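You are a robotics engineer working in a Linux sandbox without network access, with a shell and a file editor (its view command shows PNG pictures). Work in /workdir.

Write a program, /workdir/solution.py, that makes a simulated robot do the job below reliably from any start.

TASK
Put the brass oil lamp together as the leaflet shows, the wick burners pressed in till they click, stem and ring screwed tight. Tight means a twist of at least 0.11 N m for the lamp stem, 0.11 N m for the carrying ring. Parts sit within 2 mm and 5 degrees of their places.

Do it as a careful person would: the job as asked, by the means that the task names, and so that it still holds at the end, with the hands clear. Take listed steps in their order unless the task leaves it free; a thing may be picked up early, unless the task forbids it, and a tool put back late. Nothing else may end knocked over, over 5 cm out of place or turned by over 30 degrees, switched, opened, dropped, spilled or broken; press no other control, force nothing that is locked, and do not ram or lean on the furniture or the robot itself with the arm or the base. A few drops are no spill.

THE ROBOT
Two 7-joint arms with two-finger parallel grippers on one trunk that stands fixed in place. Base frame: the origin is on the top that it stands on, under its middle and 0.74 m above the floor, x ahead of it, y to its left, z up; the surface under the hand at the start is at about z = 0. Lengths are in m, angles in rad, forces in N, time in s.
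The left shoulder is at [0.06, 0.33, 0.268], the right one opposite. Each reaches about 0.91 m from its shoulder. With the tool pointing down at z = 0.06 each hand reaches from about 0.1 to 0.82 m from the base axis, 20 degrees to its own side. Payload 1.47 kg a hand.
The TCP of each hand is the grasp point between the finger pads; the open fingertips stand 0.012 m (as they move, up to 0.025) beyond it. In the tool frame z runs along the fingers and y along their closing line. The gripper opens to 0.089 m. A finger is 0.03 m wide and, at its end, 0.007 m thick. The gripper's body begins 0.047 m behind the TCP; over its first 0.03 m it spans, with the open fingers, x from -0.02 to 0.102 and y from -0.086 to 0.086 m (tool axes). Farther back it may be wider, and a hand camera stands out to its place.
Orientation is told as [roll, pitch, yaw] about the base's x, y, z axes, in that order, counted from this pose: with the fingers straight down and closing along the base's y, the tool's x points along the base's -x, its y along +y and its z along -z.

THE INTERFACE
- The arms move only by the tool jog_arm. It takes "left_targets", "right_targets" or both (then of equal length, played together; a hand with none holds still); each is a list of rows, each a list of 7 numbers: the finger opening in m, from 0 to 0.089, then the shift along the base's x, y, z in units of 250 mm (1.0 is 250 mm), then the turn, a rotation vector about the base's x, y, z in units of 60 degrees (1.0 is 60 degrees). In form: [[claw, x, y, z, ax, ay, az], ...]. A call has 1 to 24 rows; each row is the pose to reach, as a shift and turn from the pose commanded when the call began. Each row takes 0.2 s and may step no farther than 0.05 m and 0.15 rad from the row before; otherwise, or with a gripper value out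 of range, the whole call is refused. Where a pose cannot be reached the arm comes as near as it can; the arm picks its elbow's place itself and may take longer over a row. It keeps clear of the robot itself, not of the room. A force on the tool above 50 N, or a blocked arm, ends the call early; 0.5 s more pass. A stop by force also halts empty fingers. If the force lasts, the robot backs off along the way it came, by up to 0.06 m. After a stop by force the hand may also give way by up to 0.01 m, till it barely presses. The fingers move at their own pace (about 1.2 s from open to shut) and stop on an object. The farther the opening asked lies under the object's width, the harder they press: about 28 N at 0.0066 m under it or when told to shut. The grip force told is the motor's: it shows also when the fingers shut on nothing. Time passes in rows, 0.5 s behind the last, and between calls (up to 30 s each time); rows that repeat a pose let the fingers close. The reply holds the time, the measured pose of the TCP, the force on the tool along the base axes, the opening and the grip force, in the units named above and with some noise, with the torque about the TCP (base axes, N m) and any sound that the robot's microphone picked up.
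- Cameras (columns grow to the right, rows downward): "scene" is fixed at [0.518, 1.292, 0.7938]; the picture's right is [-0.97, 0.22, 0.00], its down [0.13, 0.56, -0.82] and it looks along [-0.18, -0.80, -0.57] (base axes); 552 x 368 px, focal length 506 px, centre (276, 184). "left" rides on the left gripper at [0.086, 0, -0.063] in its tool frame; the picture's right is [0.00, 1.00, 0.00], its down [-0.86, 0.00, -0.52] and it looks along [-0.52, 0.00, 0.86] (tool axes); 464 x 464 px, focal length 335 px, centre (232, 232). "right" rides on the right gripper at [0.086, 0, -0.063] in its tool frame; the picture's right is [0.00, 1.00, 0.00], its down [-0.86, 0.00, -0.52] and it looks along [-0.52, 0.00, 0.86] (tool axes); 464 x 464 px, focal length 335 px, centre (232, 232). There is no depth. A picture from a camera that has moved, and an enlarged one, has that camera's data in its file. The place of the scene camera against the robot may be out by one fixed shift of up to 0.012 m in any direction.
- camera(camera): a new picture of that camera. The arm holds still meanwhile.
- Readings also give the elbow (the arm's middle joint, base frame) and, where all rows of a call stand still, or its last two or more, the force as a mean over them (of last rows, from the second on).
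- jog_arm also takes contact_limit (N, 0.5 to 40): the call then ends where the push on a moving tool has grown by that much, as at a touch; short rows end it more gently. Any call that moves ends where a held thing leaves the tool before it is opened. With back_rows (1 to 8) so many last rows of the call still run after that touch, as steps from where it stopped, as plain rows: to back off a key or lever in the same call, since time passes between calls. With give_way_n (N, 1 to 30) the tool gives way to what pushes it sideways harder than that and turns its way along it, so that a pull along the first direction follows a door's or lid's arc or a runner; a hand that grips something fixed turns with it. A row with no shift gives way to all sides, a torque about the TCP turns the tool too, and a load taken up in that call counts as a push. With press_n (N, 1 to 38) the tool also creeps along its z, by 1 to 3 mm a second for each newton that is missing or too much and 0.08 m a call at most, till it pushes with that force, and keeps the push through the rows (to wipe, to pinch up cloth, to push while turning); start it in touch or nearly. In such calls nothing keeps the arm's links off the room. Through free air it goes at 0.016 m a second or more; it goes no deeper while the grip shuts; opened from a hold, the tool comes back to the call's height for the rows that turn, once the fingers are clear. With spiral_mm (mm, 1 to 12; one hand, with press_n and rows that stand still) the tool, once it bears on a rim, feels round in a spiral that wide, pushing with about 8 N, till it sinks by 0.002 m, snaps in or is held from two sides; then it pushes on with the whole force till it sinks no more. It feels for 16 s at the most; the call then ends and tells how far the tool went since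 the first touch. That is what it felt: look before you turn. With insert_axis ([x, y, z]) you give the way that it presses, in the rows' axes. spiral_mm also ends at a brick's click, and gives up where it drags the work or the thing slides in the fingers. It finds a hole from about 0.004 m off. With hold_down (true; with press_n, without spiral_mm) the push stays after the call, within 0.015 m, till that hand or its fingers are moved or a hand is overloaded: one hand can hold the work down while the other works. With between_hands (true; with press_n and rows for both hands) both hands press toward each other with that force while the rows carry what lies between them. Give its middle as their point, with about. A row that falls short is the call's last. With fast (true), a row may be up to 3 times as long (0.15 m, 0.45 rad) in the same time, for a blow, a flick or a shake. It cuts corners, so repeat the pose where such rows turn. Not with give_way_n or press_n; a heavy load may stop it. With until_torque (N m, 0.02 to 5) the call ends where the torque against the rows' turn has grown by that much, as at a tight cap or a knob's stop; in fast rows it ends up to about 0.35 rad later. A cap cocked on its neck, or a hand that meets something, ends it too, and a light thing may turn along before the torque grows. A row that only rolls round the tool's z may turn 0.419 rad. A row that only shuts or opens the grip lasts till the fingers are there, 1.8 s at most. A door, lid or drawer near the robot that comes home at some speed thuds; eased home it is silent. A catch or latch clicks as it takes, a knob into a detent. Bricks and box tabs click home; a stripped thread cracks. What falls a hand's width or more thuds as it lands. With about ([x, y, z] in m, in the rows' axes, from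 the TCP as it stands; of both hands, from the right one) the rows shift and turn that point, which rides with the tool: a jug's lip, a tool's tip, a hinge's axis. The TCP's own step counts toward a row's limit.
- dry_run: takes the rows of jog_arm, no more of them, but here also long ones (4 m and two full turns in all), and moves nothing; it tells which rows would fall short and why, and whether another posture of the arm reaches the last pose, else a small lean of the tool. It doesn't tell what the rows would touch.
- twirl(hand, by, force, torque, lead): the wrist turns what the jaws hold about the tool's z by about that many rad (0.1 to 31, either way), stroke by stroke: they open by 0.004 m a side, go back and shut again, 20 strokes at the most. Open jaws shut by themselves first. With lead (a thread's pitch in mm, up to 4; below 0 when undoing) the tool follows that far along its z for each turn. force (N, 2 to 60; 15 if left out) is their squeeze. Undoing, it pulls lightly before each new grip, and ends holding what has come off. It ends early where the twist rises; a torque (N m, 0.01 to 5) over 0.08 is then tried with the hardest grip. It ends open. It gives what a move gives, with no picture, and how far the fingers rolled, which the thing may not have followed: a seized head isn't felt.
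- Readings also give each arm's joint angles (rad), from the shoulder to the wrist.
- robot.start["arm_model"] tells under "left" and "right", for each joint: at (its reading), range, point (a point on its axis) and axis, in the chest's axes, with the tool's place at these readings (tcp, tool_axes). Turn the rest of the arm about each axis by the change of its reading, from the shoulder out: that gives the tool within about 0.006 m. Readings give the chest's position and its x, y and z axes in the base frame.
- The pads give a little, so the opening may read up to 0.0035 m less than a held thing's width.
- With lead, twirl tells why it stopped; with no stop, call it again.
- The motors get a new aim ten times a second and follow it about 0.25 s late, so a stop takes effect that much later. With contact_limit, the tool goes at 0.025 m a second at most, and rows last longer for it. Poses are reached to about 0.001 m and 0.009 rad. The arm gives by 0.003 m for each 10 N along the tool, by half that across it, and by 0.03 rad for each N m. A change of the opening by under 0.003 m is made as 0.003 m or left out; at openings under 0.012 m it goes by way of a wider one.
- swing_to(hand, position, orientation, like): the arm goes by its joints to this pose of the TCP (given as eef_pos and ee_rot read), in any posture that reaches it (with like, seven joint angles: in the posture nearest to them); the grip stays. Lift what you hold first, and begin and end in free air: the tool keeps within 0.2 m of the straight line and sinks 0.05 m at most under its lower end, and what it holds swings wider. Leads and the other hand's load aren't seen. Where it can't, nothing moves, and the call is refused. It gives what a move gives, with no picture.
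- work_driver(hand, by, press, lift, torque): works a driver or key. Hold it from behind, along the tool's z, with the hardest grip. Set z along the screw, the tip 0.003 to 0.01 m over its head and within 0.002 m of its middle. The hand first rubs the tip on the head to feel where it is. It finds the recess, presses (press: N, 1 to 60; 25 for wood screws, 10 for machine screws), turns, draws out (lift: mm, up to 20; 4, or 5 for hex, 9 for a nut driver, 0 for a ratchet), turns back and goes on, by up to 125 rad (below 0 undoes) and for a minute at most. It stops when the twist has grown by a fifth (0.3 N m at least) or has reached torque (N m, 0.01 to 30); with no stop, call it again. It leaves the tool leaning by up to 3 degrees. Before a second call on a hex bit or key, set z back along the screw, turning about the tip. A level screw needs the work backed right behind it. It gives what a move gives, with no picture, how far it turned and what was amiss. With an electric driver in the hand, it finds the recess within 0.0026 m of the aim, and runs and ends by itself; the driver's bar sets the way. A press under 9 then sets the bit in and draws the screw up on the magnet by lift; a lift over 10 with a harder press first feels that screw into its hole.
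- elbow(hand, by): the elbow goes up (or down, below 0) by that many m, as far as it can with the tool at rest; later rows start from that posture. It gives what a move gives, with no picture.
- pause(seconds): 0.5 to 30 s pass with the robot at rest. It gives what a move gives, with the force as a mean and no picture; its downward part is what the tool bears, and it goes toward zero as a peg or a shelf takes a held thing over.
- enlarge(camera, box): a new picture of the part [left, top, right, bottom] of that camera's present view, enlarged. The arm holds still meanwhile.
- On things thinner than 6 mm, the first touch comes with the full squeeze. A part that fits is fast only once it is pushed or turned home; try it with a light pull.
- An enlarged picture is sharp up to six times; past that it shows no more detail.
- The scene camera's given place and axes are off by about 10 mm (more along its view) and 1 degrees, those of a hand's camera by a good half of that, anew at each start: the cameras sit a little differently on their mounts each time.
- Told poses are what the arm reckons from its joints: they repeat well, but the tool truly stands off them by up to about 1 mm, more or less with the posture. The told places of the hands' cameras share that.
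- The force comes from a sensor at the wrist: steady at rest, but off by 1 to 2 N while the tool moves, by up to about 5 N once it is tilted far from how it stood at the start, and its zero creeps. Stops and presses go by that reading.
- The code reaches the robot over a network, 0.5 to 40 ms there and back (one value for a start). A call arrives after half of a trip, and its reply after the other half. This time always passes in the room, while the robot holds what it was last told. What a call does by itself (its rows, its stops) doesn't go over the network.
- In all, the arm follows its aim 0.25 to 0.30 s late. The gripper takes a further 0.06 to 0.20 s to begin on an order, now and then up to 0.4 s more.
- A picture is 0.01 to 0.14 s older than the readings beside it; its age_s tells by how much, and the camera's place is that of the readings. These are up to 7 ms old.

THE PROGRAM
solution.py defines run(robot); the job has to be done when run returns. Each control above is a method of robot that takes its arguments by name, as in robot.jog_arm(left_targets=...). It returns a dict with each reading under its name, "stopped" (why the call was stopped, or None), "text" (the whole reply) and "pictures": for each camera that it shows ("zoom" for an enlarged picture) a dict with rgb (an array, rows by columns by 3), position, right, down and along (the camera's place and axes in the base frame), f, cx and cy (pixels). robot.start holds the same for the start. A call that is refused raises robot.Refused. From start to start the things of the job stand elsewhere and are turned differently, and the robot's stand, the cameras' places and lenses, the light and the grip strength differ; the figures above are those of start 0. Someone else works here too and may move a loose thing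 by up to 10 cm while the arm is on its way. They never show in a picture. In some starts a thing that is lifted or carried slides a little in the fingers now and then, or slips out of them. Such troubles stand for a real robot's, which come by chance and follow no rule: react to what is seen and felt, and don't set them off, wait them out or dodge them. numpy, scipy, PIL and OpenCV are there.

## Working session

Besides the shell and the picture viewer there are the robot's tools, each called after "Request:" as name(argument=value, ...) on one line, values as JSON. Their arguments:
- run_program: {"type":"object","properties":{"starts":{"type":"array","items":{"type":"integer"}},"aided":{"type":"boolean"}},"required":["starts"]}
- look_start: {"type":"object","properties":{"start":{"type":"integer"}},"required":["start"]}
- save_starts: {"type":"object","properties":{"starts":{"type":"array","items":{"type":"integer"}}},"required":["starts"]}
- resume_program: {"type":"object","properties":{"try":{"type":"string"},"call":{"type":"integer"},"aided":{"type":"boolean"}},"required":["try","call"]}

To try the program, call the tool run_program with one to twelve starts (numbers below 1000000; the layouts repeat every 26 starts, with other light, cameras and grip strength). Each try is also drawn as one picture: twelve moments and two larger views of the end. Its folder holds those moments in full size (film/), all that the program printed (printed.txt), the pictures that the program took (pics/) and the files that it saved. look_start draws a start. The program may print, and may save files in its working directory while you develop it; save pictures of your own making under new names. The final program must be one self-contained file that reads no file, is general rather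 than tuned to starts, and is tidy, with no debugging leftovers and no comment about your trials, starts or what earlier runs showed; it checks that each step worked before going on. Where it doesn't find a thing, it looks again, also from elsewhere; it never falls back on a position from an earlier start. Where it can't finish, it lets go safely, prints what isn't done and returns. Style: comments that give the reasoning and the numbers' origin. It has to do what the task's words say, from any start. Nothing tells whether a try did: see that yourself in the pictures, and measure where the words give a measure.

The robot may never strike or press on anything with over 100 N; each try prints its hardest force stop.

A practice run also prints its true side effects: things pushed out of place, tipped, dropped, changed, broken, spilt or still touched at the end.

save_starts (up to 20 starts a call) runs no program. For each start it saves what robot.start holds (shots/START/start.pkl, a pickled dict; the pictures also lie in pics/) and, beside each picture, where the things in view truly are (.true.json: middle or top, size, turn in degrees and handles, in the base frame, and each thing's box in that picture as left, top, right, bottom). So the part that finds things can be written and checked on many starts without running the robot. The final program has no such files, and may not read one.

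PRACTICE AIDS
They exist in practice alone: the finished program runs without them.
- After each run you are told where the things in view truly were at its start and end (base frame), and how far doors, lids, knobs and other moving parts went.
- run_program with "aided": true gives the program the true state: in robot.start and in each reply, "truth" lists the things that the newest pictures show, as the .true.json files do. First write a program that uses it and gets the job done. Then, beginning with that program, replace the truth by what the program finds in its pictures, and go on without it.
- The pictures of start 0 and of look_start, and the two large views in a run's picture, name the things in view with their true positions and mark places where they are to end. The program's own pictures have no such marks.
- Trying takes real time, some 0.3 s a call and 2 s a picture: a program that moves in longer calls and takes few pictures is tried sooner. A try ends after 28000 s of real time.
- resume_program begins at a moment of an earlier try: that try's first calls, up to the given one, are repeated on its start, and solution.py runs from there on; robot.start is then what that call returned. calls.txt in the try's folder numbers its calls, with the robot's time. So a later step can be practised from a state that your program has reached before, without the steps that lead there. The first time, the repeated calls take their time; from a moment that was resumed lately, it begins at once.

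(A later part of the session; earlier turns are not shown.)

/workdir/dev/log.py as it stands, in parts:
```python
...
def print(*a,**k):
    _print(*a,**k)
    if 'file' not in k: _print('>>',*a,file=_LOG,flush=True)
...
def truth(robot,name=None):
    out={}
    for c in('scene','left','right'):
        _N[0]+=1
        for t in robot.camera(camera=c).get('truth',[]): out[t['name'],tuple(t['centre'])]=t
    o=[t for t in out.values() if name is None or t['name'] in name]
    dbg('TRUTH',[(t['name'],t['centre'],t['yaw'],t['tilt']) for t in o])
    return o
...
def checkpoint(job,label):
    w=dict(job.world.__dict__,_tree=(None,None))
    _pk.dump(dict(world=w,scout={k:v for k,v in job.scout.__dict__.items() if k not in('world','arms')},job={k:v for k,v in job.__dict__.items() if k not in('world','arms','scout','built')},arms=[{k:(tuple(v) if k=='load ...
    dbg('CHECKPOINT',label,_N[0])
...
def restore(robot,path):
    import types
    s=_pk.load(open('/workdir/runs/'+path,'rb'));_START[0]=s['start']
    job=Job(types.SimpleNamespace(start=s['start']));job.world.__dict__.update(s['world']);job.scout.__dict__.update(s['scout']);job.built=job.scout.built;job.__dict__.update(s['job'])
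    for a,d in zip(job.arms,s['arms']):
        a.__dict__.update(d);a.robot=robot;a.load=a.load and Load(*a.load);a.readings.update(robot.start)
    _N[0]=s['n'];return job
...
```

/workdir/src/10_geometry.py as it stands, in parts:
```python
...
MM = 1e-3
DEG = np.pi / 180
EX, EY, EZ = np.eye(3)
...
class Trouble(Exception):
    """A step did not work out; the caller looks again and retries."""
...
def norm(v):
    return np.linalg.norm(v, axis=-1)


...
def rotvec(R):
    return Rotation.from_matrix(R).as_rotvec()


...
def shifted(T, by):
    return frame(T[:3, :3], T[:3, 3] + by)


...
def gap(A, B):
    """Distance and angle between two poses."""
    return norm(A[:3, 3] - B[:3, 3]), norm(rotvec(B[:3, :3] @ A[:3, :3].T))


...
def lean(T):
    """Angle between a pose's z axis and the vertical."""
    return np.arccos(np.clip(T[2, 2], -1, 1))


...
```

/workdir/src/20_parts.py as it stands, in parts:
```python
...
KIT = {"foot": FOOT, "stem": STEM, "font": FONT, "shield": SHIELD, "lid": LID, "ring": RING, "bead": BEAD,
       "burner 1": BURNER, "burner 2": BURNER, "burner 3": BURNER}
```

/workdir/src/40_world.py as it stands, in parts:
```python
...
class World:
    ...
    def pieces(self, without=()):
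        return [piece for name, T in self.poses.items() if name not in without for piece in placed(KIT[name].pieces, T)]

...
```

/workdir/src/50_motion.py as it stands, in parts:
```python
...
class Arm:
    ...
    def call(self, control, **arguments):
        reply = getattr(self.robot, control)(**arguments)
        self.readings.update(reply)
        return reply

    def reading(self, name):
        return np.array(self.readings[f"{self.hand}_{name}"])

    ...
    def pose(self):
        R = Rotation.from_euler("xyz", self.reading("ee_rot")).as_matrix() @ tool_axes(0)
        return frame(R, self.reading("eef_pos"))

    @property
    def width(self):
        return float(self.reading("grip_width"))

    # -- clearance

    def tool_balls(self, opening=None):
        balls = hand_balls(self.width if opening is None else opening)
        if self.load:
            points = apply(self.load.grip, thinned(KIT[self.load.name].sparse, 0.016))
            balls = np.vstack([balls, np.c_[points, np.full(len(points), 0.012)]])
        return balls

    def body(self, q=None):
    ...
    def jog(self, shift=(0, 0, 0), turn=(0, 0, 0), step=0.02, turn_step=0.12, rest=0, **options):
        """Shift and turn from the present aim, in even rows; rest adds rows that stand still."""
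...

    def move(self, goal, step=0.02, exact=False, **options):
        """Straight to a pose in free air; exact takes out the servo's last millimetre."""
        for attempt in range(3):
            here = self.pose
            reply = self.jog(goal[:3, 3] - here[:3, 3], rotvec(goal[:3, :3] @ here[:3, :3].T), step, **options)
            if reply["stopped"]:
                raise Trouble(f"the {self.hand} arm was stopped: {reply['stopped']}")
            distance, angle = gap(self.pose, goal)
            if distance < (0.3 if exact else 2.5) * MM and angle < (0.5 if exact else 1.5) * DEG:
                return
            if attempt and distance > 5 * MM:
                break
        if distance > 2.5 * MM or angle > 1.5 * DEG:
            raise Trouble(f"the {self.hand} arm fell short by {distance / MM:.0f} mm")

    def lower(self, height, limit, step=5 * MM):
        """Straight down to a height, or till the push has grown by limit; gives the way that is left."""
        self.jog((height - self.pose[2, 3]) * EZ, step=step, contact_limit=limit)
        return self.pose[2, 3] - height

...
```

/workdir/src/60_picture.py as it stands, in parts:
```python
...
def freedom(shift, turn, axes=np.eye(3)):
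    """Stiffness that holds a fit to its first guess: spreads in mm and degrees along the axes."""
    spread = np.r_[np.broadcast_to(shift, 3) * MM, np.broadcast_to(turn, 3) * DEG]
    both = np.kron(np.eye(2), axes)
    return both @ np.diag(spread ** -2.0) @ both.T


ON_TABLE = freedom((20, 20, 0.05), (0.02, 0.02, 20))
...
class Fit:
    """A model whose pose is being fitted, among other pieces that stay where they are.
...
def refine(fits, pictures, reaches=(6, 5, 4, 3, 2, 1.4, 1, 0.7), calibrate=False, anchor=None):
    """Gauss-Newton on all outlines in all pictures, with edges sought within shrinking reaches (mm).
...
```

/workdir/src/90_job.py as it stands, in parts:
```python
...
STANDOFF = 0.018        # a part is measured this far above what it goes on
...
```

```bash
cd /workdir && cat src/90_job.py dev/log.py dev/e5.py dev/off.py dev/t7.py build.sh
```

```text
# ---------------------------------------------------------------- the job

# Heights over the table, from stacking the models: where each part's lower end belongs,
# the top of the foot's stud, and the stem's shoulder and threaded tip.
SEATS = {"stem": 0.040, "bead": 0.086, "font": 0.118, "lid": 0.162, "shield": 0.192, "ring": 0.237}
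STUD, SHOULDER, TIP = 0.052, 0.237, 0.246
STANDOFF = 0.018        # a part is measured this far above what it goes on
STARTED = 6 * MM        # so deep a burner must go into its cup before the fingers let go of it


class Job:
    def __init__(self, robot):
        self.world, readings = World(), dict(robot.start)
        self.arms = left, right = [Arm(robot, hand, readings, self.world) for hand in HANDS]
        left.other, right.other = right, left
        self.scout = Scout(self.world, self.arms)
        self.built = self.scout.built

    # -- where parts go

    def on_axis(self, height):
        return np.r_[self.world.poses["foot"][:2, 3], height]

    def mouths(self, name):
        """The piece of the lamp that takes the part, and the points where the two can first meet."""
        if KIT[name] is not BURNER:
            return ("foot", [self.on_axis(STUD)]) if name == "stem" else ("stem", [self.on_axis(TIP)])
        taken = [self.world.poses[n][:3, 3] for n in self.built if KIT[n] is BURNER]
        return "font", [cup for cup in apply(self.world.poses["font"], CUPS) if all(norm(cup - t) > 0.03 for t in taken)]

    def depth(self, name):
        """How far the hand guides the part beyond that point."""
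        return STARTED if KIT[name] is BURNER else (STUD if name == "stem" else TIP) - SEATS[name]

    def goals(self, name):
        """The leaflet shows the shield's plate midway between two spouts; other parts may face any way."""
        yaws = heading(self.world.poses["font"][:3, 0]) + YAWS[::8] if name == "shield" else YAWS
        return [frame(rot(EZ * yaw), mouth - self.depth(name) * EZ) for mouth in self.mouths(name)[1] for yaw in yaws]

    # -- taking parts up

    def plan_onward(self, name, pose):
        """The stem is taken from straight above, so that the same grip can screw it in."""
        return plan_transfer(self.arms, self.world, name, pose, self.goals(name),
                             self.depth(name) + 2 * STANDOFF, coaxial=name == "stem")

    def stagings(self, name):
        """Groups of poses on free spots of the table from which the part can go on to the lamp."""
        shape = KIT[name]
        for spot in free_spots(self.world, name, [arm.kin.shoulder for arm in self.arms]):
            poses = [shifted(T, spot) for T in resting_poses(shape, shape.rests[:1])]
            for group in [spun(poses[0], YAWS)] if lean(poses[0]) < DEG else [[T] for T in poses[::3]]:
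                yield group

    def plan_staging(self, name):
        pose, best = self.world.poses[name], None
        for goals in self.stagings(name):
            if KIT[name].fold == 0 and len(goals) == 1:
                goals = spun(goals[0], YAWS)
            plan = plan_transfer(self.arms, self.world, name, pose, goals, HOVER)
            onward = plan and self.plan_onward(name, squared_up(KIT[name], plan.goal))
            if onward and (not best or plan.cost + onward.cost < best[0]):
                best = (plan.cost + onward.cost, plan)
                if onward.cost < 3:
                    break

    def fetch(self, name):
        """Takes the part in a grip that suits the lamp, if need be by way of a better place on the table."""
        for _ in range(3):
            self.scout.locate(name)
            plan = self.plan_onward(name, self.world.poses[name])
            staging = self.plan_staging(name) if not plan or plan.cost > 4 else None
            if plan and not (staging and staging.cost + 0.5 < plan.cost):
                return self.pick(name, plan)
            if not staging:
                break
            self.put_down(self.pick(name, staging), [staging.goal])
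        raise Trouble(f"there is no way to take the {KIT[name].name}")

    def pick(self, name, plan):
        arm, shape, pose = plan.arm, KIT[name], self.world.poses[name]
        arm.grip(plan.width + PLAY)
        arm.travel(plan.postures)
        arm.move(shifted(pose @ inv(plan.grip), 0.8 * HOVER * EZ))
        # A last look, as the part may have been moved while the arm was on its way.
        picture = snap(arm, apply(pose, shape.sparse))
        fit = refine([Fit(shape.pieces, pose, ON_TABLE, self.world.pieces([name]))], [picture], anchor=picture)
        if fit.qualities and (fit.quality < 0.55 or gap(fit.pose, pose)[0] > 5 * MM):
            raise Trouble(f"the {shape.name} is no longer where it was")
        tool = fit.pose @ inv(plan.grip)
        arm.move(shifted(tool, 0.035 * EZ), exact=True, contact_limit=6)
        free = arm.force()
        if arm.lower(tool[2, 3] + 6 * MM, 4) > 2 * MM or arm.lower(tool[2, 3], 4, 1.5 * MM) > 3 * MM:
            raise Trouble(f"the fingers met something on their way to the {shape.name}")
        if arm.force()[2] - free[2] > 1:
            arm.jog(1.2 * MM * EZ)
        arm.grip(plan.width - 10 * MM)
        if abs(arm.width - plan.width + MM) > 3 * MM:
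            raise Trouble(f"the fingers closed to {arm.width / MM:.0f} mm on the {shape.name}")
        arm.load = Load(name, shifted(plan.grip, (tool[:3, 3] - arm.pose[:3, 3]) @ tool[:3, :3] * (1, 0, 1)), plan.width)
        del self.world.poses[name]
        arm.jog(0.02 * EZ, contact_limit=15)
        arm.jog((HOVER - 0.02) * EZ)
        self.check_load(arm)
        return arm

    def check_load(self, arm):
        if not arm.holding:
            raise Trouble(f"the {KIT[arm.load.name].name} slipped out of the fingers")

    def carry(self, arm, goals, rise):
        """Brings the load above the goal that the arm can lower it to best, and gives that goal."""
        _, grip, width = arm.load
        _, i, postures = best_way([arm], self.world, [goal @ inv(grip) for goal in goals], rise, width + LET_GO, (), width)
        arm.travel(postures)
        self.check_load(arm)
        return goals[i]

    def let_go(self, arm):
        name, grip, width = arm.load
        self.world.poses[name], arm.load = arm.pose @ grip, None
        arm.grip(width + LET_GO)

    def put_down(self, arm, goals):
        height = (self.carry(arm, goals, HOVER) @ inv(arm.load.grip))[2, 3]
        if arm.lower(height + 6 * MM, 4) < 2 * MM:
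            arm.lower(height - 1.5 * MM, 2.5, 1.2 * MM)
        self.let_go(arm)
        arm.withdraw()

    # -- bringing parts to the lamp

    def line_up(self, name):
        """Ends with the part upright in a hand, 3 mm over the point where it meets the lamp.
        Gives the arm, and the tool's height at which the two meet."""
        arm = next((a for a in self.arms if a.load), None) or self.fetch(name)
        depth, goal = self.depth(name), None
        for _ in range(4):
            if goal is None:
                goal = self.carry(arm, self.goals(name), depth + 2 * STANDOFF)
            arm.move(shifted(goal @ inv(arm.load.grip), (depth + STANDOFF) * EZ), contact_limit=6)
            part = self.measure_load(arm)
            mouth = min(self.mouths(name)[1], key=lambda m: norm(m - part[:3, 3]))
            goal = frame(rot(least_turn(part[:3, 2], EZ)) @ part[:3, :3], mouth - depth * EZ)
            if name == "shield":
                goal = min(self.goals(name), key=lambda g: gap(g, part)[1])
            tool = goal @ inv(arm.load.grip)
            off, askew = norm((part - goal)[:2, 3]), gap(part, goal)[1]
            if off > 0.02 or askew > 8 * DEG or not way_is_free(self.world, tool, depth, hand_boxes(arm.width), ()):
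                goal = None
            elif off < 6 * MM and askew < 3 * DEG:
                arm.move(shifted(tool, (depth + 3 * MM) * EZ), exact=True, contact_limit=4)
                return arm, tool[2, 3] + depth
        raise Trouble(f"the {KIT[name].name} could not be lined up")

    def measure_load(self, arm):
        """A part in the fingers can shift along the pads and pivot between them, but hardly otherwise."""
        name, tool = arm.load.name, arm.pose
        part, closing = tool @ arm.load.grip, tool[:3, 1]
        guesses = [shifted(turned(part, closing * angle * DEG, apply(tool, 0.018 * EZ)), -sunk * MM * EZ)
                   for angle in (0, -12, 12, -25, 25, -40, 40) for sunk in (0, 7)]
        across = unit(np.cross(closing, part[:3, 2]))
        stiffness = freedom(8, (5 if name == "font" else 0.3, 15, 5), np.c_[across, closing, np.cross(across, closing)])
        target, mouths = self.mouths(name)
        part = self.scout.measure(arm, name, guesses, stiffness, target, min(mouths, key=lambda m: norm(m - part[:3, 3])))
        arm.load = arm.load._replace(grip=inv(tool) @ part)
        return part

    def inspect(self, arm, name):
        """Measures a part that was let go on the lamp; gives how far it stands above its seat."""
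        pose = self.world.poses[name]
        target, mouths = self.mouths(name)
        mouth = min(mouths, key=lambda m: norm(m - pose[:3, 3]))
        point = mouth if target != "stem" else self.on_axis(min(pose[2, 3] + KIT[name].height + 0.02, TIP))
        guesses = spun(pose, YAWS[:24 // KIT[name].fold] if KIT[name].fold else [0])
        pose = self.world.poses[name] = self.scout.measure(arm, name, guesses, ANYHOW, target, point)
        mouth = min(self.mouths(name)[1], key=lambda m: norm(m - pose[:3, 3]))
        if norm((pose[:3, 3] - mouth)[:2]) > 2 * MM or lean(pose) > 8 * DEG:
            raise Trouble(f"the {KIT[name].name} is not on its place")
        return pose[2, 3] - SEATS.get(name, mouth[2] - SHANK)

    # -- the steps

    def thread_on(self, name):
        """Bead, font, lid and shield are guided down the stem till they rest on what is below."""
        arm, meeting = self.line_up(name)
        seated = meeting - self.depth(name)
        if arm.lower(meeting - (TIP - SHOULDER) - 6 * MM, 3.5, 1.5 * MM) > 2 * MM:
            raise Trouble(f"the {KIT[name].name} caught on the stem's tip")
        if arm.lower(seated + 3 * MM, 8) > 2 * MM:
            raise Trouble(f"the {KIT[name].name} jammed on the stem")
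        arm.lower(seated - 2 * MM, 2.5, 0.8 * MM)
        self.let_go(arm)
        arm.withdraw()
        if abs(self.inspect(arm, name)) > 2 * MM:
            raise Trouble(f"the {KIT[name].name} does not sit down")

    def room_to_turn(self, arm):
        """How far the wrist of an upright tool can still roll clockwise, and back."""
        clockwise = -arm.q[6] * np.sign(arm.kin.jacobian(arm.kin.links(arm.q))[0, 5, 6])
        return arm.kin.high[6] - 0.2 - clockwise, arm.kin.high[6] - 0.2 + clockwise

    def screw_in_stem(self, name):
        arm, meeting = self.line_up(name)
        arm.lower(meeting - 9 * MM, 3.5, 1.2 * MM)
        if meeting - arm.pose[2, 3] < 4.5 * MM:
            raise Trouble("the lamp stem caught on the stud")
        for _ in range(9):
            if arm.jog(turn=-self.room_to_turn(arm)[0] * EZ, turn_step=0.4, press_n=4, until_torque=0.05)["stopped"]:
                break
            arm.grip(0.016)
            arm.jog(turn=self.room_to_turn(arm)[1] * EZ, turn_step=0.4)
            arm.grip(0)
        self.let_go(arm)
        arm.withdraw()
        self.inspect(arm, name)
        self.tighten_stem()

    def tighten_stem(self):
        """The fingers slip on the thin rod at 0.1 N m, so the last twist is given on the fluted part."""
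        centre = self.on_axis(SEATS["stem"] + 0.02)
        tools = [frame(R, centre - R @ (0.007, 0, 0.017)) for yaw in YAWS for R in [tool_axes(yaw, -39 * DEG)]]
        arm, i, postures = best_way(self.arms, self.world, tools, 0.06, 0.04, ["stem"], 0.025)

    def seat_burner(self, name):
        arm, meeting = self.line_up(name)
        arm.lower(meeting - STARTED - MM, 6, 1.2 * MM)

    def screw_on_ring(self, name):
        arm, meeting = self.line_up(name)
        arm.lower(meeting - 9 * MM, 3.5, 1.2 * MM)

# ---- dev logging
import time as _t
np.set_printoptions(precision=4,suppress=True,linewidth=200)
_LOG=open('log.txt','w');_N=[0];_T0=_t.time()
def dbg(*a):
    print(*a,file=_LOG,flush=True)
_print=print
def print(*a,**k):
    _print(*a,**k)
    if 'file' not in k: _print('>>',*a,file=_LOG,flush=True)
_call=Arm.call
_STD=('mean force','clock','eef_pos','ee_rot','ft_force','moment','grip_width','finger_force','joint angles','elbow','chest ','joints allow')
def _lcall(self,control,**a):
    _N[0]+=1
    s={k:(v if not k.endswith('targets') else f"{len(v)}x w{v[-1][0]:.3f} {np.round(np.array(v[-1][1:4])*250,1)} {np.round(np.array(v[-1][4:])*60,1)}") for k,v in a.items() if k not in('like','position','orientation','hand','box','camera')}
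    try: r=_call(self,control,**a)
    except Exception as e:
        dbg(_N[0],self.hand[0],control,'REFUSED',e,np.array(a.get('like',0)),self.q);_N[0]-=1;raise
    ex=[l for l in r['text'].split('\n') if not any(k in l.split(':')[0] for k in _STD)]
    if control in('camera','enlarge'): dbg(f"#{_N[0]} {self.hand[0]} {control}");return r
    dq=f" dq{np.abs(self.q-a['like']).max():.2f}" if 'like' in a else ''
    dbg(f"#{_N[0]} t{self.readings['clock']:.0f}/{_t.time()-_T0:.0f} {self.hand[0]} {control}",*[v if k.endswith('targets') else f"{k}={np.round(v,3)}" for k,v in s.items()],'->',np.round(self.reading('eef_pos')*1000,1),'F',self.reading('ft_force'),'M',self.reading('moment'),f"w{self.width*1000:.1f}/{self.reading('finger_force'):.0f}N{dq}",*ex)
    return r
Arm.call=_lcall
def truth(robot,name=None):
    out={}
    for c in('scene','left','right'):
        _N[0]+=1
        for t in robot.camera(camera=c).get('truth',[]): out[t['name'],tuple(t['centre'])]=t
    o=[t for t in out.values() if name is None or t['name'] in name]
    dbg('TRUTH',[(t['name'],t['centre'],t['yaw'],t['tilt']) for t in o])
    return o
import pickle as _pk
_pinit=Picture.__init__;RAW=[]
def _lpinit(self,data,arm):
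    _pinit(self,data,arm)
    self.raw=dict(rgb=np.array(data['rgb'],np.uint8),f=self.f,centre=self.centre,told=self.told,hand=arm.hand,tool=arm.pose,opening=arm.width,q=arm.q,n=_N[0],opose=arm.other.pose,owidth=arm.other.width,mount=arm.mount,white=arm.white,
                  robot_balls=np.vstack([POST,arm.body()[:len(ARM_BALLS)],arm.other.body()]),truth=arm.readings.get('truth'))
    RAW.append(self.raw)
Picture.__init__=_lpinit
import sys as _sys,traceback as _tb
def _wrap(owner,name,show):
    f=getattr(owner,name) if owner else globals()[name]
    def g(*a,**k):
        t0=_t.process_time();r=f(*a,**k);dbg('  ::',name,show(r,*a),f'[{_t.process_time()-t0:.0f}s]');return r
    if owner: setattr(owner,name,g)
    else: globals()[name]=g
def _ps(T): return f"{np.round(T[:3,3]*1e3,1)} lean{lean(T)/DEG:.1f} yaw{heading(T[:3,0])/DEG:.1f}"
def _fs(f): return f"q{f.quality:.2f} {np.round(list(f.qualities.values()),2)} {_ps(f.pose)}"
def _plan(p,arms,w,n,T,*a):
    if not p: return n+' NONE'
    A=T@inv(p.grip);G=p.goal@inv(p.grip);h=[x for x in KIT[n].holds if x.width==p.width][0]
    return f"{n} c{p.cost:.1f} {p.arm.hand[0]} w{p.width*1e3:.0f} pitch {np.arcsin(A[2,0])/DEG:.0f}>{np.arcsin(G[2,0].clip(-1,1))/DEG:.0f} roll {np.arcsin(A[2,1])/DEG:.0f} {np.round(apply(p.grip,h.centre)[::2]*1e3)}"
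_wrap(None,'plan_transfer',_plan)
_wrap(None,'recognise',lambda f,n,*a:n+' '+_fs(f))
FITS=[]
def _fg(f,sh,g,pics,*a):
    FITS.append(dict(name=sh.name,pose=f.pose,guess=g[0],others=f.others,stiffness=f.stiffness,pics=[p.raw['n'] for p in pics]));return f'F{len(FITS)-1} '+sh.name+' '+_fs(f)+f' moved {np.round(f.moved[:3]*1e3,1)} {np.round(f.moved[3:]/DEG,1)}'
_wrap(None,'first_good',_fg)
_wrap(Scout,'measure',lambda T,s,*a:_ps(T)+' lamp '+_ps(s.world.poses[a[4]]))
_wrap(Job,'inspect',lambda h,*a:f'{h*1e3:.1f} mm high')
def checkpoint(job,label):
    w=dict(job.world.__dict__,_tree=(None,None))
    _pk.dump(dict(world=w,scout={k:v for k,v in job.scout.__dict__.items() if k not in('world','arms')},job={k:v for k,v in job.__dict__.items() if k not in('world','arms','scout','built')},arms=[{k:(tuple(v) if k=='load' and v else v) for k,v in a.__dict__.items() if k in('asked','load','parkings','mount','white','camera','f','size')} for a in job.arms],start={k:v for k,v in _START[0].items()},n=_N[0]),open(f'state_{_N[0]}.pkl','wb'))
    dbg('CHECKPOINT',label,_N[0])
_START=[None]
def restore(robot,path):
    import types
    s=_pk.load(open('/workdir/runs/'+path,'rb'));_START[0]=s['start']
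    job=Job(types.SimpleNamespace(start=s['start']));job.world.__dict__.update(s['world']);job.scout.__dict__.update(s['scout']);job.built=job.scout.built;job.__dict__.update(s['job'])
    for a,d in zip(job.arms,s['arms']):
        a.__dict__.update(d);a.robot=robot;a.load=a.load and Load(*a.load);a.readings.update(robot.start)
    _N[0]=s['n'];return job
def guarded(f):
    def run(robot):
        _START[0]=dict(robot.start)
        try: f(robot)
        except Exception: dbg(_tb.format_exc());print('FAILED',_tb.format_exc()[-300:])
        finally: _pk.dump(RAW,open('raw.pkl','wb'));_pk.dump(FITS,open('fits.pkl','wb'))
    return run
@guarded
def run(robot):
    job=Job(robot);job.scout.survey();checkpoint(job,'survey')
    dbg({n:_ps(T) for n,T in job.world.poses.items()})
    for n,f in (('stem',job.screw_in_stem),('bead',job.thread_on),('font',job.thread_on),('burner 1',job.seat_burner)):
        f(n)
        if n!='burner 1': job.built.append(n)
        checkpoint(job,n);truth(robot,[KIT[n].name,'lamp foot'])
import glob,pickle,sys,time,types
sys.path.insert(0,'/workdir')
from montage import montage
exec(''.join(open(f).read() for f in sorted(glob.glob('/workdir/src/*.py'))))
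np.set_printoptions(precision=2,suppress=True,linewidth=200)
class FA:
    def __init__(s,h): s.hand=h;s.mount=np.zeros(6);s.white=np.ones(3,np.float32);s.other=types.SimpleNamespace(body=lambda:s._b[len(POST)+len(ARM_BALLS):],pose=frame(p=(0,0,5)),width=0.05)
    def body(s): return s._b[len(POST):]
def mkpic(p,arms):
    a=arms[p['hand']];a.pose=p['tool'];a.width=p['opening'];a._b=p['robot_balls'];T=p['told']
    if 'opose' in p: a.other.pose=p['opose'];a.other.width=p['owidth'];a.mount=p['mount'];a.white=p['white']
    r=Picture(dict(rgb=p['rgb'],f=p['f'],cx=p['centre'][0]+.5,cy=p['centre'][1]+.5,right=T[:3,0],down=T[:3,1],along=T[:3,2],position=T[:3,3]),a)
    if 'opose' not in p:
        for b in a._b[len(POST)+2*len(ARM_BALLS):]: r.block(b[:3]+0.9*b[3]*unit(grid(*[(-1,-.3,.3,1)]*3)))
    return r
def load(d):
    P,t,f=pickle.load(open(d+'/survey.pkl','rb'));arms={h:FA(h) for h in HANDS}
    return [mkpic(p,arms) for p in P],t,[mkpic(p,arms) for p in f],arms
def overlay(p,pieces,T,size=300,pad=1.25):
    pts,n,c=p.outline(pieces,T)
    uv=p.project(apply(T,np.vstack([x for _,x in pieces])))[0].clip(0,464);m=(uv.max(0)+uv.min(0))/2;s=size/max((uv.max(0)-uv.min(0)).max()*pad,10)
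    im=cv2.warpAffine(p.rgb,np.array([[s,0,size/2-m[0]*s],[0,s,size/2-m[1]*s]]),(size,size),flags=cv2.INTER_CUBIC).clip(0,255).astype('u1')
    for u in (p.project(pts)[0]-m)*s+size/2: cv2.circle(im,tuple(np.round(u*16).astype(int)),10,(0,255,0),-1,cv2.LINE_AA,4)
    return im
def loadraw(d,sel=lambda r:True):
    arms={h:FA(h) for h in HANDS};out=[]
    for r in pickle.load(open(d+'/raw.pkl','rb')):
        if sel(r): p=mkpic(r,arms);p.raw=r;out.append(p)
    return out,arms
# offline planning test on the close-up runs
exec(open('dev/off.py').read())
SEAT=dict(stem=.04,bead=.086,font=.118,lid=.162,shield=.192,ring=.240)
for d in sys.argv[1:]:
    st=pickle.load(open(f"shots/{d.split('start')[1]}/start.pkl",'rb'));w=World();rd=dict(st)
    w.__dict__.update(pickle.load(open(d+'/world.pkl','rb')))
    arms=L,R=[Arm(types.SimpleNamespace(start=st),h,rd,w) for h in HANDS];L.other=R;R.other=L
    for a in arms: a.choose_parkings()
    print(d,[np.array(a.parkings)[:,0] for a in arms]);c=np.r_[w.poses['foot'][:2,3],0];cups=list(CUPS)
    for n in ['stem','bead','font','burner 1','burner 2','burner 3','lid','shield','ring']:
        if n not in w.poses: continue
        yaws=np.arange(0,360,15)*DEG
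        if n=='shield': yaws=heading(w.poses['font'][:3,0])+np.arange(3)*120*DEG
        pl=[apply(w.poses['font'],u)-EZ*.006 for u in cups] if 'burner' in n else [c+EZ*SEAT[n]]
        goals=[frame(rot(EZ*y),p) for p in pl for y in yaws];t0=time.time()
        p=plan_transfer(arms,w,n,w.poses[n],goals,0.04 if n=='stem' or 'burner' in n else .276-SEAT[n],n=='stem')
        if p and p.cost<2: pass
        elif p:
            T=w.poses[n]@inv(p.grip);G=p.goal@inv(p.grip);g=[x for x in KIT[n].holds if x.width==p.width][0]
            print(f" {n} {time.time()-t0:.0f}s c{p.cost:.1f} {p.arm.hand[0]} w{p.width*1e3:.0f} pitch {np.arcsin(T[2,0])/DEG:.0f}>{np.arcsin(G[2,0])/DEG:.0f} roll {np.arcsin(T[2,1])/DEG:.0f}",apply(p.grip,g.centre)[::2]*1e3,end=';')
        else:
            ch=grip_choices(w,n,w.poses[n],goals,False)[:400]
            print(f' {n} NONE',w.poses[n][:3,3],len(ch),ch and [(a.hand[0],[int(np.isfinite(a.best_postures([upward(X@inv(x[1]),.05) for x in ch for X in [w.poses[n] if k else x[3]]],.03)[0]).sum()) for k in (1,0)]) for a in arms],end=';')
        if not p:
            for a in arms:
                q,o=a.kin.postures([w.poses[n]@inv(x[1]) for x in ch[::3]]+[np.eye(4)],a.q)
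                if len(q): r=a.clearance(q,True,.03,True);i=np.argsort(-r)[:2];print('room',r[i]*1e3,'strain',a.kin.strain(q)[i],end=';')
        w.poses[n]=p.goal if p else goals[0]
        if 'burner' in n: cups.pop(int(np.argmin([norm(x-w.poses[n][:3,3]) for x in pl])))
    print()
#!/bin/bash
# usage: build.sh [extra dev files appended]
cd /workdir; cat src/*.py "$@" > solution.py; python3 -m py_compile solution.py
```

```bash
cd /workdir && ls runs/ | tail -12; ls runs/010_start5 runs/010_start23; cut -c1-220 runs/010_start5/log.txt | tail -50; grep -n "mean force" -r dev/*.py | head
```

```text
008_start24
008_start3
008_start8
008_start9
009_start0
009_start19
009_start22
009_start24
009_start3
009_start9
010_start23
010_start5
runs/010_start23:
calls.txt
film
film.png
fits.pkl
log.txt
pics
printed.txt
raw.pkl
solution.py
state_62.pkl

runs/010_start5:
calls.txt
film
film.png
fits.pkl
log.txt
pics
printed.txt
raw.pkl
solution.py
state_63.pkl
#62 t108/115 r swing_to -> [233.6 166.1 196.4] F [-0.1  0.1  0.2] M [-0.01 -0.03  0.01] w89.0/0N dq0.02
#63 r enlarge
CHECKPOINT survey 63
{'foot': '[239.3 184.8   0. ] lean0.0 yaw2.4', 'stem': '[259.4 485.3  10.3] lean0.1 yaw-4.0', 'font': '[ 115.9 -140.7    0.9] lean1.3 yaw94.6', 'shield': '[ 98.2 159.   32. ] lean89.7 yaw173.4', 'lid': '[397.5 408.1   0.
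#64 t110/117 l swing_to -> [320.  440.1 314. ] F [-0.2 -0.2 -0.4] M [ 0.02 -0.02 -0.02] w89.0/0N dq0.01
#65 l enlarge
#66 t114/120 r swing_to -> [280.3 -36.9 761.5] F [-0.7 -0.2  0.2] M [ 0.   -0.01 -0.08] w89.0/0N dq0.10
#67 t116/122 r swing_to -> [-162.9 -263.2  695.8] F [-0.7  0.3 -0.3] M [-0.02  0.01  0.1 ] w89.0/0N dq0.06
#68 t119/123 r swing_to -> [ -90.1 -542.6  407.9] F [-0.3 -0.1  0. ] M [ 0.02 -0.05  0.  ] w89.0/0N dq0.05
#69 t121/124 l swing_to -> [305.4 565.7 307.9] F [0.  0.  0.2] M [ 0.    0.   -0.02] w89.0/0N dq0.01
#70 l enlarge
  :: recognise stem q0.84 [0.79 0.9 ] [260.1 485.2  10. ] lean0.0 yaw77.5 [0s]
  :: plan_transfer stem c0.3 l w8 pitch -0>0 roll 0 [0. 8.] [0s]
#71 t124/126 l jog_arm 2x w0.022 [0. 0. 0.] [0. 0. 0.] -> [305.4 565.1 307.7] F [0.  0.  0.1] M [-0.01  0.   -0.01] w21.8/0N
#72 t125/127 l swing_to -> [259.6 485.  272.3] F [-0.2  0.   0. ] M [ 0.   -0.02 -0.01] w21.8/0N dq0.03
#73 t126/127 l jog_arm 1x w0.022 [  0.5   0.3 -14.3] [-0.1  0.2  0.1] -> [260.5 485.2 257.5] F [ 0.  -0.1 -0.4] M [ 0.01  0.   -0.01] w21.8/0N
#74 l enlarge
#75 t127/128 l jog_arm 2x w0.022 [ -0.8  -0.4 -20.5] [ 0.1 -0.3 -1.3] contact_limit=6 -> [259.2 484.9 237.2] F [-0.1 -0.1 -0.1] M [ 0.    0.   -0.01] w21.1/0N
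#76 t128/129 l jog_arm 1x w0.022 [ 0.5 -0.1 -0.2] [ 0.  -0.1  0.2] contact_limit=6 -> [260.3 485.2 237.2] F [-0.2 -0.1  0. ] M [ 0.01 -0.03  0.  ] w21.8/0N
#77 t129/129 l jog_arm 1x w0.022 [-0.6 -0.4 -0.2] [ 0.  -0.1  0.2] contact_limit=6 -> [260.2 485.1 237.1] F [0.  0.  0.1] M [-0.01  0.   -0.01] w21.8/0N
Traceback (most recent call last):
  File "solution.py", line 2054, in run
    try: f(robot)
         ~^^^^^^^
  File "solution.py", line 2063, in run
    f(n)
    ~^^^
  File "solution.py", line 1949, in screw_in_stem
    arm, meeting = self.line_up(name)
                   ~~~~~~~~~~~~^^^^^^
  File "solution.py", line 1881, in line_up
    arm = next((a for a in self.arms if a.load), None) or self.fetch(name)
                                                          ~~~~~~~~~~^^^^^^
  File "solution.py", line 1819, in fetch
    return self.pick(name, plan)
           ~~~~~~~~~^^^^^^^^^^^^
  File "solution.py", line 1837, in pick
    free = arm.force()
           ^^^^^^^^^
AttributeError: 'Arm' object has no attribute 'force'

>> FAILED                                     ~~~~~~~~~~^^^^^^
  File "solution.py", line 1819, in fetch
    return self.pick(name, plan)
           ~~~~~~~~~^^^^^^^^^^^^
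  File "solution.py", line 1837, in pick
    free = arm.force()
           ^^^^^^^^^
AttributeError: 'Arm' object has no attribute 'force'

dev/log.py:13:_STD=('mean force','clock','eef_pos','ee_rot','ft_force','moment','grip_width','finger_force','joint angles','elbow','chest ','joints allow')
```

```bash
cd /workdir && grep -rh "mean force" runs/00[5-7]*/printed.txt runs/00[5-7]*/log.txt 2>/dev/null | head -3 | cut -c1-300; head -30 runs/010_start5/calls.txt | cut -c1-150 | tail -5; cut -c1-200 runs/010_start23/log.txt | sed -n 60,85p
```

```text
#2 t4/3 l jog_arm 2x w0.030 [0. 0. 0.] [0. 0. 0.] -> [365.9 283.6 315.9] F [-0.1  0.1  0. ] M [-0.02 -0.02  0.  ] w30.0/0N left_mean force: [-0.05, -0.01, 0.01] right_mean force: [0.06, 0.1, -0.2]
#7 t10/7 l jog_arm 2x w0.000 [0. 0. 0.] [0. 0. 0.] -> [310.  484.7 198.5] F [ 0.2 -0.4  0.1] M [-0.06 -0.04  0.  ] w7.9/28N left_mean force: [0.14, -0.21, 0.09] right_mean force: [0.13, 0.06, -0.21]
#8 t11/7 l pause seconds=0.5 -> [310.  484.7 198.5] F [ 0.4 -0.4  0. ] M [-0.08 -0.05  0.  ] w7.9/28N left_mean force: [0.32, -0.45, 0.12] right_mean force: [0.11, 0.07, -0.24]
26 31.8 s camera
27 34.0 s swing_to
28 34.0 s camera
29 36.2 s swing_to
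30 36.2 s camera
#60 r enlarge
#61 t111/115 r swing_to -> [400.8 160.3 195.4] F [-0.3 -0.2 -0.8] M [ 0.03 -0.03 -0.01] w88.8/0N dq0.04
#62 r enlarge
CHECKPOINT survey 62
{'foot': '[385.6 148.6   0. ] lean0.0 yaw0.8', 'stem': '[309.5 485.    8.8] lean0.4 yaw1.9', 'font': '[301.8 -45.4  15.9] lean0.2 yaw91.3', 'shield': '[376.4 298.7  32.1] lean90.2 yaw-117.5', 'lid': '
#63 t114/118 l swing_to -> [318.2 559.  313.6] F [0.4 0.3 0.1] M [-0.04  0.05 -0.01] w88.8/0N dq0.02
#64 l enlarge
#65 t116/120 l swing_to -> [399.6 465.3 306.1] F [-0.2 -0.2  0. ] M [ 0.02 -0.02  0.  ] w88.8/0N dq0.01
#66 l enlarge
  :: recognise stem q0.88 [0.91 0.86] [309.7 484.9  10. ] lean0.0 yaw-116.3 [0s]
  :: plan_transfer stem c0.3 l w8 pitch 0>0 roll -0 [0. 8.] [0s]
#67 t118/122 l jog_arm 2x w0.022 [0. 0. 0.] [0. 0. 0.] -> [399.6 465.1 305.8] F [-0.1  0.1 -0.1] M [-0.02  0.    0.01] w22.1/0N
#68 t120/122 l swing_to -> [309.8 484.8 271.5] F [-0.1  0.1  0. ] M [-0.01  0.    0.01] w22.1/0N dq0.01
#69 t120/123 l jog_arm 1x w0.022 [ -0.1   0.1 -13.5] [0.1 0.  0.2] -> [309.9 484.9 257.9] F [ 0.1 -0.2  0.1] M [0.02 0.02 0.01] w22.1/0N
#70 l enlarge
#71 t122/124 l jog_arm 2x w0.022 [  0.   -0.2 -20.9] [0.1 0.  5.4] contact_limit=6 -> [309.6 484.8 237.5] F [0.2 0.2 0.1] M [-0.03  0.03  0.  ] w22.1/0N
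#72 t123/125 l jog_arm 1x w0.022 [ 0.3 -0.1 -0.5] [-0.2 -0.3 -0.3] contact_limit=6 -> [309.4 484.9 237.2] F [-0.1 -0.1  0.3] M [ 0.01 -0.01  0.  ] w22.1/0N
#73 t124/125 l jog_arm 1x w0.022 [ 0.5 -0.2 -0.2] [0.1 0.  0.2] contact_limit=6 -> [310.9 484.5 237.4] F [0.  0.  0.3] M [-0.01  0.01  0.01] w22.1/0N
Traceback (most recent call last):
  File "solution.py", line 2054, in run
    try: f(robot)
         ~^^^^^^^
  File "solution.py", line 2063, in run
    f(n)
    ~^^^
  File "solution.py", line 1949, in screw_in_stem
```

```bash
cd /workdir && cat > dev/e6.py <<'EOF'
@guarded
def run(robot):
    job=restore(robot,'010_start23/state_62.pkl')
    for arm in job.arms:
        T0=shifted(arm.pose,0.03*EZ);rng=np.random.default_rng(1)
        for k in range(3):
            T=shifted(T0,np.r_[rng.normal(0,0.003,2),0]);out=[]
            for h in (18,14,11,8,6,4,2,1,0):
                g=shifted(T,h*MM*EZ);here=arm.pose
                arm.jog(g[:3,3]-here[:3,3],rotvec(g[:3,:3]@here[:3,:3].T) if k<2 else (0,0,0),contact_limit=4)
                out.append(np.round((arm.pose-g)[:3,3]*1e3,1))
            print(arm.hand,k,*out)
        out=[]
        p=arm.pose
        for k in range(8):
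            arm.jog(-2*MM*EZ);out.append(np.round((arm.pose-p)[:3,3]*1e3,1))
        print('plain',*out);out=[]
        p=arm.pose
        for k in range(5):
            arm.jog();out.append(np.round((arm.pose-p)[:3,3]*1e3,1))
        print('still',*out)
EOF
./build.sh dev/log.py dev/e6.py
```

```text
(no output)
```

Request:
resume_program(try="010_start23", call=62)

```text
start 23: the program ran to its end; ended at 177 s after 80 calls; force stops 0; side effects: none; picture: runs/011_start23/film.png
truly, at the start (base frame, m): lamp foot middle [0.386, 0.149, 0.026], turned 76.0 degrees; glazed bead middle [0.263, 0.272, 0.016], turned -81.0 degrees; oil font middle [0.316, -0.045, 0.041], turned 91.0 degrees; font lid middle [0.174, 0.182, 0.015], turned -72.0 degrees; light shield middle [0.399, 0.289, 0.02], turned -117.0 degrees; lamp stem middle [0.31, 0.485, 0.113], turned -90.0 degrees; wick burner middle [0.178, 0.078, 0.007], turned 55.0 degrees; wick burner middle [0.444, 0.029, 0.007], turned 58.0 degrees; wick burner middle [0.124, -0.091, 0.007], turned -102.0 degrees; carrying ring middle [0.417, -0.082, 0.006], turned -13.0 degrees; leaflet middle [0.601, 0.223, 0.133], turned -94.0 degrees
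truly, at the end (base frame, m): lamp foot middle [0.386, 0.149, 0.026], turned 76.0 degrees; glazed bead middle [0.263, 0.272, 0.016], turned -81.0 degrees; oil font middle [0.316, -0.045, 0.041], turned 91.0 degrees; font lid middle [0.174, 0.182, 0.015], turned -72.0 degrees; light shield middle [0.399, 0.289, 0.02], turned -117.0 degrees; lamp stem middle [0.31, 0.485, 0.113], turned -90.0 degrees; wick burner middle [0.178, 0.078, 0.007], turned 55.0 degrees; wick burner middle [0.444, 0.029, 0.007], turned 58.0 degrees; wick burner middle [0.124, -0.091, 0.007], turned -102.0 degrees; carrying ring middle [0.417, -0.082, 0.006], turned -13.0 degrees; leaflet middle [0.601, 0.223, 0.133], turned -94.0 degrees
left 0 [ 1.4 -0.1 -0.1] [-0.5 -0.1  0.2] [-0.4  0.1  0.3] [-0.4  0.2 -1. ] [1.5 0.  1.1] [-0.5  0.1 -0.1] [-0.6  0.  -0.2] [-0.  -1.  -0.4] [0.2 0.5 0.6]
left 1 [ 0.   0.5 -0.6] [ 0.8 -0.2  0.4] [-1.  -0.1 -0.2] [ 0.8  0.3 -0.3] [-0.3 -0.7  0.8] [-0.4 -0.4 -0.4] [-0.2  1.2  0.3] [0.7 0.2 0. ] [-0.3 -0.5 -0.1]
left 2 [-0.2  0.1 -0.5] [ 0.5 -0.7  0.4] [-0.5  0.4  0.1] [ 0.1 -0.1 -0.3] [ 0.3  0.1 -0.3] [ 0.1 -0.1  0.7] [-0.3  0.5 -0.4] [ 0.3 -0.3  0.5] [ 0.2 -0.1 -0.8]
plain [-0.1 -0.1 -1.2] [-0.2 -0.2 -3.2] [-0.1 -0.1 -5.4] [-0.2 -0.2 -7.5] [-0.3 -0.2 -9.4] [ -0.2  -0.1 -11.4] [ -0.2  -0.4 -13.5] [ -0.3  -0.3 -15.8]
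still [0.  0.1 0.1] [0.  0.1 0.1] [0.  0.1 0.1] [0.  0.1 0.1] [0.1 0.1 0.1]
right 0 [-0.1 -0.7  0.1] [-0.   0.7 -0. ] [ 0.9 -0.2 -0.4] [-0.9  0.3  0.6] [ 0.5 -0.3 -0.3] [-0.3  0.5  0.4] [ 0.4 -0.2 -0.3] [-0.  -0.1 -0.4] [0.1 0.  0.8]
right 1 [-0.8  0.  -0.1] [ 0.1 -0.8 -1. ] [0.2 1.3 0.7] [ 0.1 -0.9 -0.1] [ 0.2  0.5 -0.2] [-0.7 -0.1  0.4] [ 0.8 -0.3 -0.1] [-0.6  0.2 -0.1] [ 0.6  0.1 -0.2]
right 2 [-0.4 -0.5  0. ] [0.5 0.1 0.1] [-0.5  0.7  0.3] [ 0.4 -0.4  0. ] [-0.   0.6 -0.5] [-0.4 -0.9  0.5] [-0.   0.1  0.2] [-0.  -0.4 -0.5] [-0.6  0.2  0.9]
plain [ 0.1  0.6 -2.6] [ 0.1  0.3 -4.8] [ 0.6  0.3 -6.7] [ 0.5  0.5 -8.9] [  0.4   0.5 -10.8] [  0.3   0.5 -12.4] [  0.2   0.4 -14.3] [  0.4   0.2 -16.8]
still [0.  0.  0.3] [0.  0.  0.2] [0.  0.  0.2] [0.  0.  0.2] [0.  0.  0.2]
```

```bash
cd /workdir && cat > dev/e6.py <<'EOF'
@guarded
def run(robot):
    job=restore(robot,'010_start23/state_62.pkl')
    for arm in job.arms:
        T0=shifted(arm.pose,0.03*EZ);rng=np.random.default_rng(1)
        for gain,opt in ((.5,{}),(.5,dict(contact_limit=4)),(.33,dict(contact_limit=4)),(1,{}),(0,dict(contact_limit=4))):
            T=shifted(T0,np.r_[rng.normal(0,0.003,2),0]);out=[]
            arm.move(shifted(T,0.02*EZ));arm.move(shifted(T,0.016*EZ))
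            for h in range(10):
                arm.jog(np.r_[gain*(T-arm.pose)[:2,3],-0.0015],**opt)
                out.append(np.round((arm.pose-T)[:2,3]*1e3,1))
            print(arm.hand,gain,len(opt),*out)
EOF
./build.sh dev/log.py dev/e6.py
```

```text
(no output)
```

Request:
resume_program(try="010_start23", call=62)

```text
start 23: the program ran to its end; ended at 202 s after 120 calls; force stops 0; side effects: none; picture: runs/012_start23/film.png
truly, at the start (base frame, m): lamp foot middle [0.386, 0.149, 0.026], turned 76.0 degrees; glazed bead middle [0.263, 0.272, 0.016], turned -81.0 degrees; oil font middle [0.316, -0.045, 0.041], turned 91.0 degrees; font lid middle [0.174, 0.182, 0.015], turned -72.0 degrees; light shield middle [0.399, 0.289, 0.02], turned -117.0 degrees; lamp stem middle [0.31, 0.485, 0.113], turned -90.0 degrees; wick burner middle [0.178, 0.078, 0.007], turned 55.0 degrees; wick burner middle [0.444, 0.029, 0.007], turned 58.0 degrees; wick burner middle [0.124, -0.091, 0.007], turned -102.0 degrees; carrying ring middle [0.417, -0.082, 0.006], turned -13.0 degrees; leaflet middle [0.601, 0.223, 0.133], turned -94.0 degrees
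truly, at the end (base frame, m): lamp foot middle [0.386, 0.149, 0.026], turned 76.0 degrees; glazed bead middle [0.263, 0.272, 0.016], turned -81.0 degrees; oil font middle [0.316, -0.045, 0.041], turned 91.0 degrees; font lid middle [0.174, 0.182, 0.015], turned -72.0 degrees; light shield middle [0.399, 0.289, 0.02], turned -117.0 degrees; lamp stem middle [0.31, 0.485, 0.113], turned -90.0 degrees; wick burner middle [0.178, 0.078, 0.007], turned 55.0 degrees; wick burner middle [0.444, 0.029, 0.007], turned 58.0 degrees; wick burner middle [0.124, -0.091, 0.007], turned -102.0 degrees; carrying ring middle [0.417, -0.082, 0.006], turned -13.0 degrees; leaflet middle [0.601, 0.223, 0.133], turned -94.0 degrees
left 0.5 0 [-0.5  0.4] [-0.1 -0.3] [-0.1 -0.4] [-0.  -0.4] [0.3 0. ] [0.3 0. ] [-0.1 -0.1] [ 0.1 -0.1] [-0.  -0.3] [-0.  -0.2]
left 0.5 1 [0.4 0.3] [0.1 0.1] [0.  0.1] [ 0.1 -0.1] [-0.1  0. ] [0.  0.2] [-0.7 -0.4] [0.2 0. ] [0.  0.1] [0. 0.]
left 0.33 1 [0.1 0.1] [0.1 0.2] [0.1 0.3] [-0.   0.1] [-0.9 -0.3] [ 0.6 -0.5] [-0.1  0.6] [0.1 0.4] [ 0.6 -0.5] [-0.3  0.4]
left 1 0 [ 0.5 -0.2] [ 0.4 -0.3] [-0.4  0.5] [ 0.5 -0.3] [-0.1  0.5] [ 0.3 -0.3] [-0.4  0.4] [ 0.3 -0.5] [-0.3  0.1] [-0.1  0.3]
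left 0 1 [0.7 0.3] [0.6 0.1] [0.2 0.2] [0.3 0.2] [0.2 0.3] [0.3 0.2] [0.4 0.3] [0.3 0.4] [0.1 0.2] [0.  0.2]
right 0.5 0 [0.5 0.7] [-0.5  0.3] [ 0.4 -1. ] [0.5 0.5] [-0.2 -0.1] [-0.1 -0.1] [-0.2 -0.2] [0.4 0.3] [-0.4 -0.3] [ 1.  -0.4]
right 0.5 1 [0.7 0. ] [-0.2 -0.7] [0.6 0.1] [-0.4 -0.4] [-0.2 -0.2] [0.8 0.5] [ 0.  -0.3] [-1.   0.5] [-0.2 -0.3] [-0.3 -0.2]
right 0.33 1 [0.5 0.3] [-0.6 -0.5] [0.3 0.3] [0.5 0.2] [-0.2 -0.1] [-0.7 -0.2] [-0.5 -0.3] [0.3 0.5] [0.4 0.4] [-0.5 -0.4]
right 1 0 [-0.2 -0.5] [ 0.  -0.3] [ 0.  -0.3] [0.4 0.5] [ 0.1 -0.1] [-0.1  0.1] [-0.2  0.1] [ 0.  -0.4] [ 0.1 -0.1] [-0.5  0.2]
right 0 1 [0.1 0.2] [ 0.2 -0.2] [0.1 0. ] [0.3 0.1] [0.2 0.3] [0.2 0.2] [0.3 0.1] [0.1 0. ] [0.2 0. ] [ 0.1 -0.1]
```

```bash
cd /workdir && python3 - <<'EOF'
import re
p='src/50_motion.py';s=open(p).read()
old=s[s.index('    def move(self, goal'):s.index('    def lower(self')]
new='''    def move(self, goal, **options):
        """Straight to a pose in free air."""
        for _ in range(2):
            here = self.pose
            reply = self.jog(goal[:3, 3] - here[:3, 3], rotvec(goal[:3, :3] @ here[:3, :3].T), **options)
            if reply["stopped"]:
                raise Trouble(f"the {self.hand} arm was stopped: {reply['stopped']}")
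            distance, angle = gap(self.pose, goal)
            if distance < 2.5 * MM and angle < 1.2 * DEG:
                return
        raise Trouble(f"the {self.hand} arm fell short by {distance / MM:.0f} mm")

    def zero_in(self, goal):
        """Comes down to a pose from a little above it.  A joint that reverses jumps by up to a millimetre,
        so the error is taken out by halves while all the joints keep going downward."""
        steady = 0
        while steady < 2 and self.pose[2, 3] > goal[2, 3] + 0.5 * MM:
            error = (goal - self.pose)[:2, 3]
            steady = steady + 1 if norm(error) < 0.3 * MM else 0
            if steady < 2 and self.jog(np.r_[0.5 * error * (not steady), -1.2 * MM], contact_limit=4)["stopped"]:
                raise Trouble(f"the {self.hand} hand met something on its way down")

'''
s=s.replace(old,new)
s=s.replace('''    # -- clearance
''','''    def force(self):
        self.call("pause", seconds=0.5)
        return self.reading("mean force")

    # -- clearance
''')
open(p,'w').write(s)
p='src/90_job.py';s=open(p).read()
s=s.replace('''        arm.move(shifted(tool, 0.035 * EZ), exact=True, contact_limit=6)
''','''        arm.move(shifted(tool, 0.045 * EZ), contact_limit=6)
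        arm.zero_in(shifted(tool, 0.03 * EZ))
''')
s=s.replace('''                arm.move(shifted(tool, (depth + 3 * MM) * EZ), exact=True, contact_limit=4)
''','''                arm.move(shifted(tool, (depth + STANDOFF - 2 * MM) * EZ), contact_limit=4)
                arm.zero_in(shifted(tool, (depth + 2 * MM) * EZ))
''')
s=s.replace('''fit = refine([Fit(shape.pieces, pose, ON_TABLE, self.world.pieces([name]))], [picture], anchor=picture)''',
'''stiffness = freedom((20, 20, 0.05), (0.02, 0.02, 0.02 if lean(pose) < 45 * DEG and not shape.fold else 20))
        fit = refine([Fit(shape.pieces, pose, stiffness, self.world.pieces([name]))], [picture], anchor=picture)''')
open(p,'w').write(s)
EOF
cat > dev/e5.py <<'EOF'
@guarded
def run(robot):
    job=restore(robot,'010_start23/state_62.pkl')
    for n,f in (('stem',job.screw_in_stem),('bead',job.thread_on),('font',job.thread_on),('burner 1',job.seat_burner)):
        f(n)
        if n!='burner 1': job.built.append(n)
        checkpoint(job,n);truth(robot,[KIT[n].name,'lamp foot'])
EOF
./build.sh dev/log.py dev/e5.py
```

```text
(no output)
```

Request:
resume_program(try="010_start23", call=62, aided=true)

```text
start 23: the program ran to its end; ended at 241 s after 107 calls; force stops 0; side effects: lamp bead is still touched; picture: runs/013_start23/film.png
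truly, at the start (base frame, m): lamp foot middle [0.386, 0.149, 0.026], turned 76.0 degrees; glazed bead middle [0.263, 0.272, 0.016], turned -81.0 degrees; oil font middle [0.316, -0.045, 0.041], turned 91.0 degrees; font lid middle [0.174, 0.182, 0.015], turned -72.0 degrees; light shield middle [0.399, 0.289, 0.02], turned -117.0 degrees; lamp stem middle [0.31, 0.485, 0.113], turned -90.0 degrees; wick burner middle [0.178, 0.078, 0.007], turned 55.0 degrees; wick burner middle [0.444, 0.029, 0.007], turned 58.0 degrees; wick burner middle [0.124, -0.091, 0.007], turned -102.0 degrees; carrying ring middle [0.417, -0.082, 0.006], turned -13.0 degrees; leaflet middle [0.601, 0.223, 0.133], turned -94.0 degrees
truly, at the end (base frame, m): lamp foot middle [0.386, 0.149, 0.026], turned 76.0 degrees; glazed bead middle [0.386, 0.148, 0.107], turned -62.0 degrees; oil font middle [0.316, -0.045, 0.041], turned 91.0 degrees; font lid middle [0.174, 0.182, 0.015], turned -72.0 degrees; light shield middle [0.399, 0.289, 0.02], turned -117.0 degrees; lamp stem middle [0.386, 0.149, 0.148], turned -160.0 degrees; wick burner middle [0.178, 0.078, 0.007], turned 55.0 degrees; wick burner middle [0.444, 0.029, 0.007], turned 58.0 degrees; wick burner middle [0.124, -0.091, 0.007], turned -102.0 degrees; carrying ring middle [0.417, -0.082, 0.006], turned -13.0 degrees; leaflet middle [0.601, 0.223, 0.133], turned -94.0 degrees
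FAILED ):
  File "solution.py", line 2068, in run
    try: f(robot)
         ~^^^^^^^
  File "solution.py", line 2076, in run
    f(n)
    ~^^^
  File "solution.py", line 1950, in thread_on
    raise Trouble(f"the {KIT[name].name} jammed on the stem")
<run_path>.Trouble: the glazed bead jammed on the stem
```

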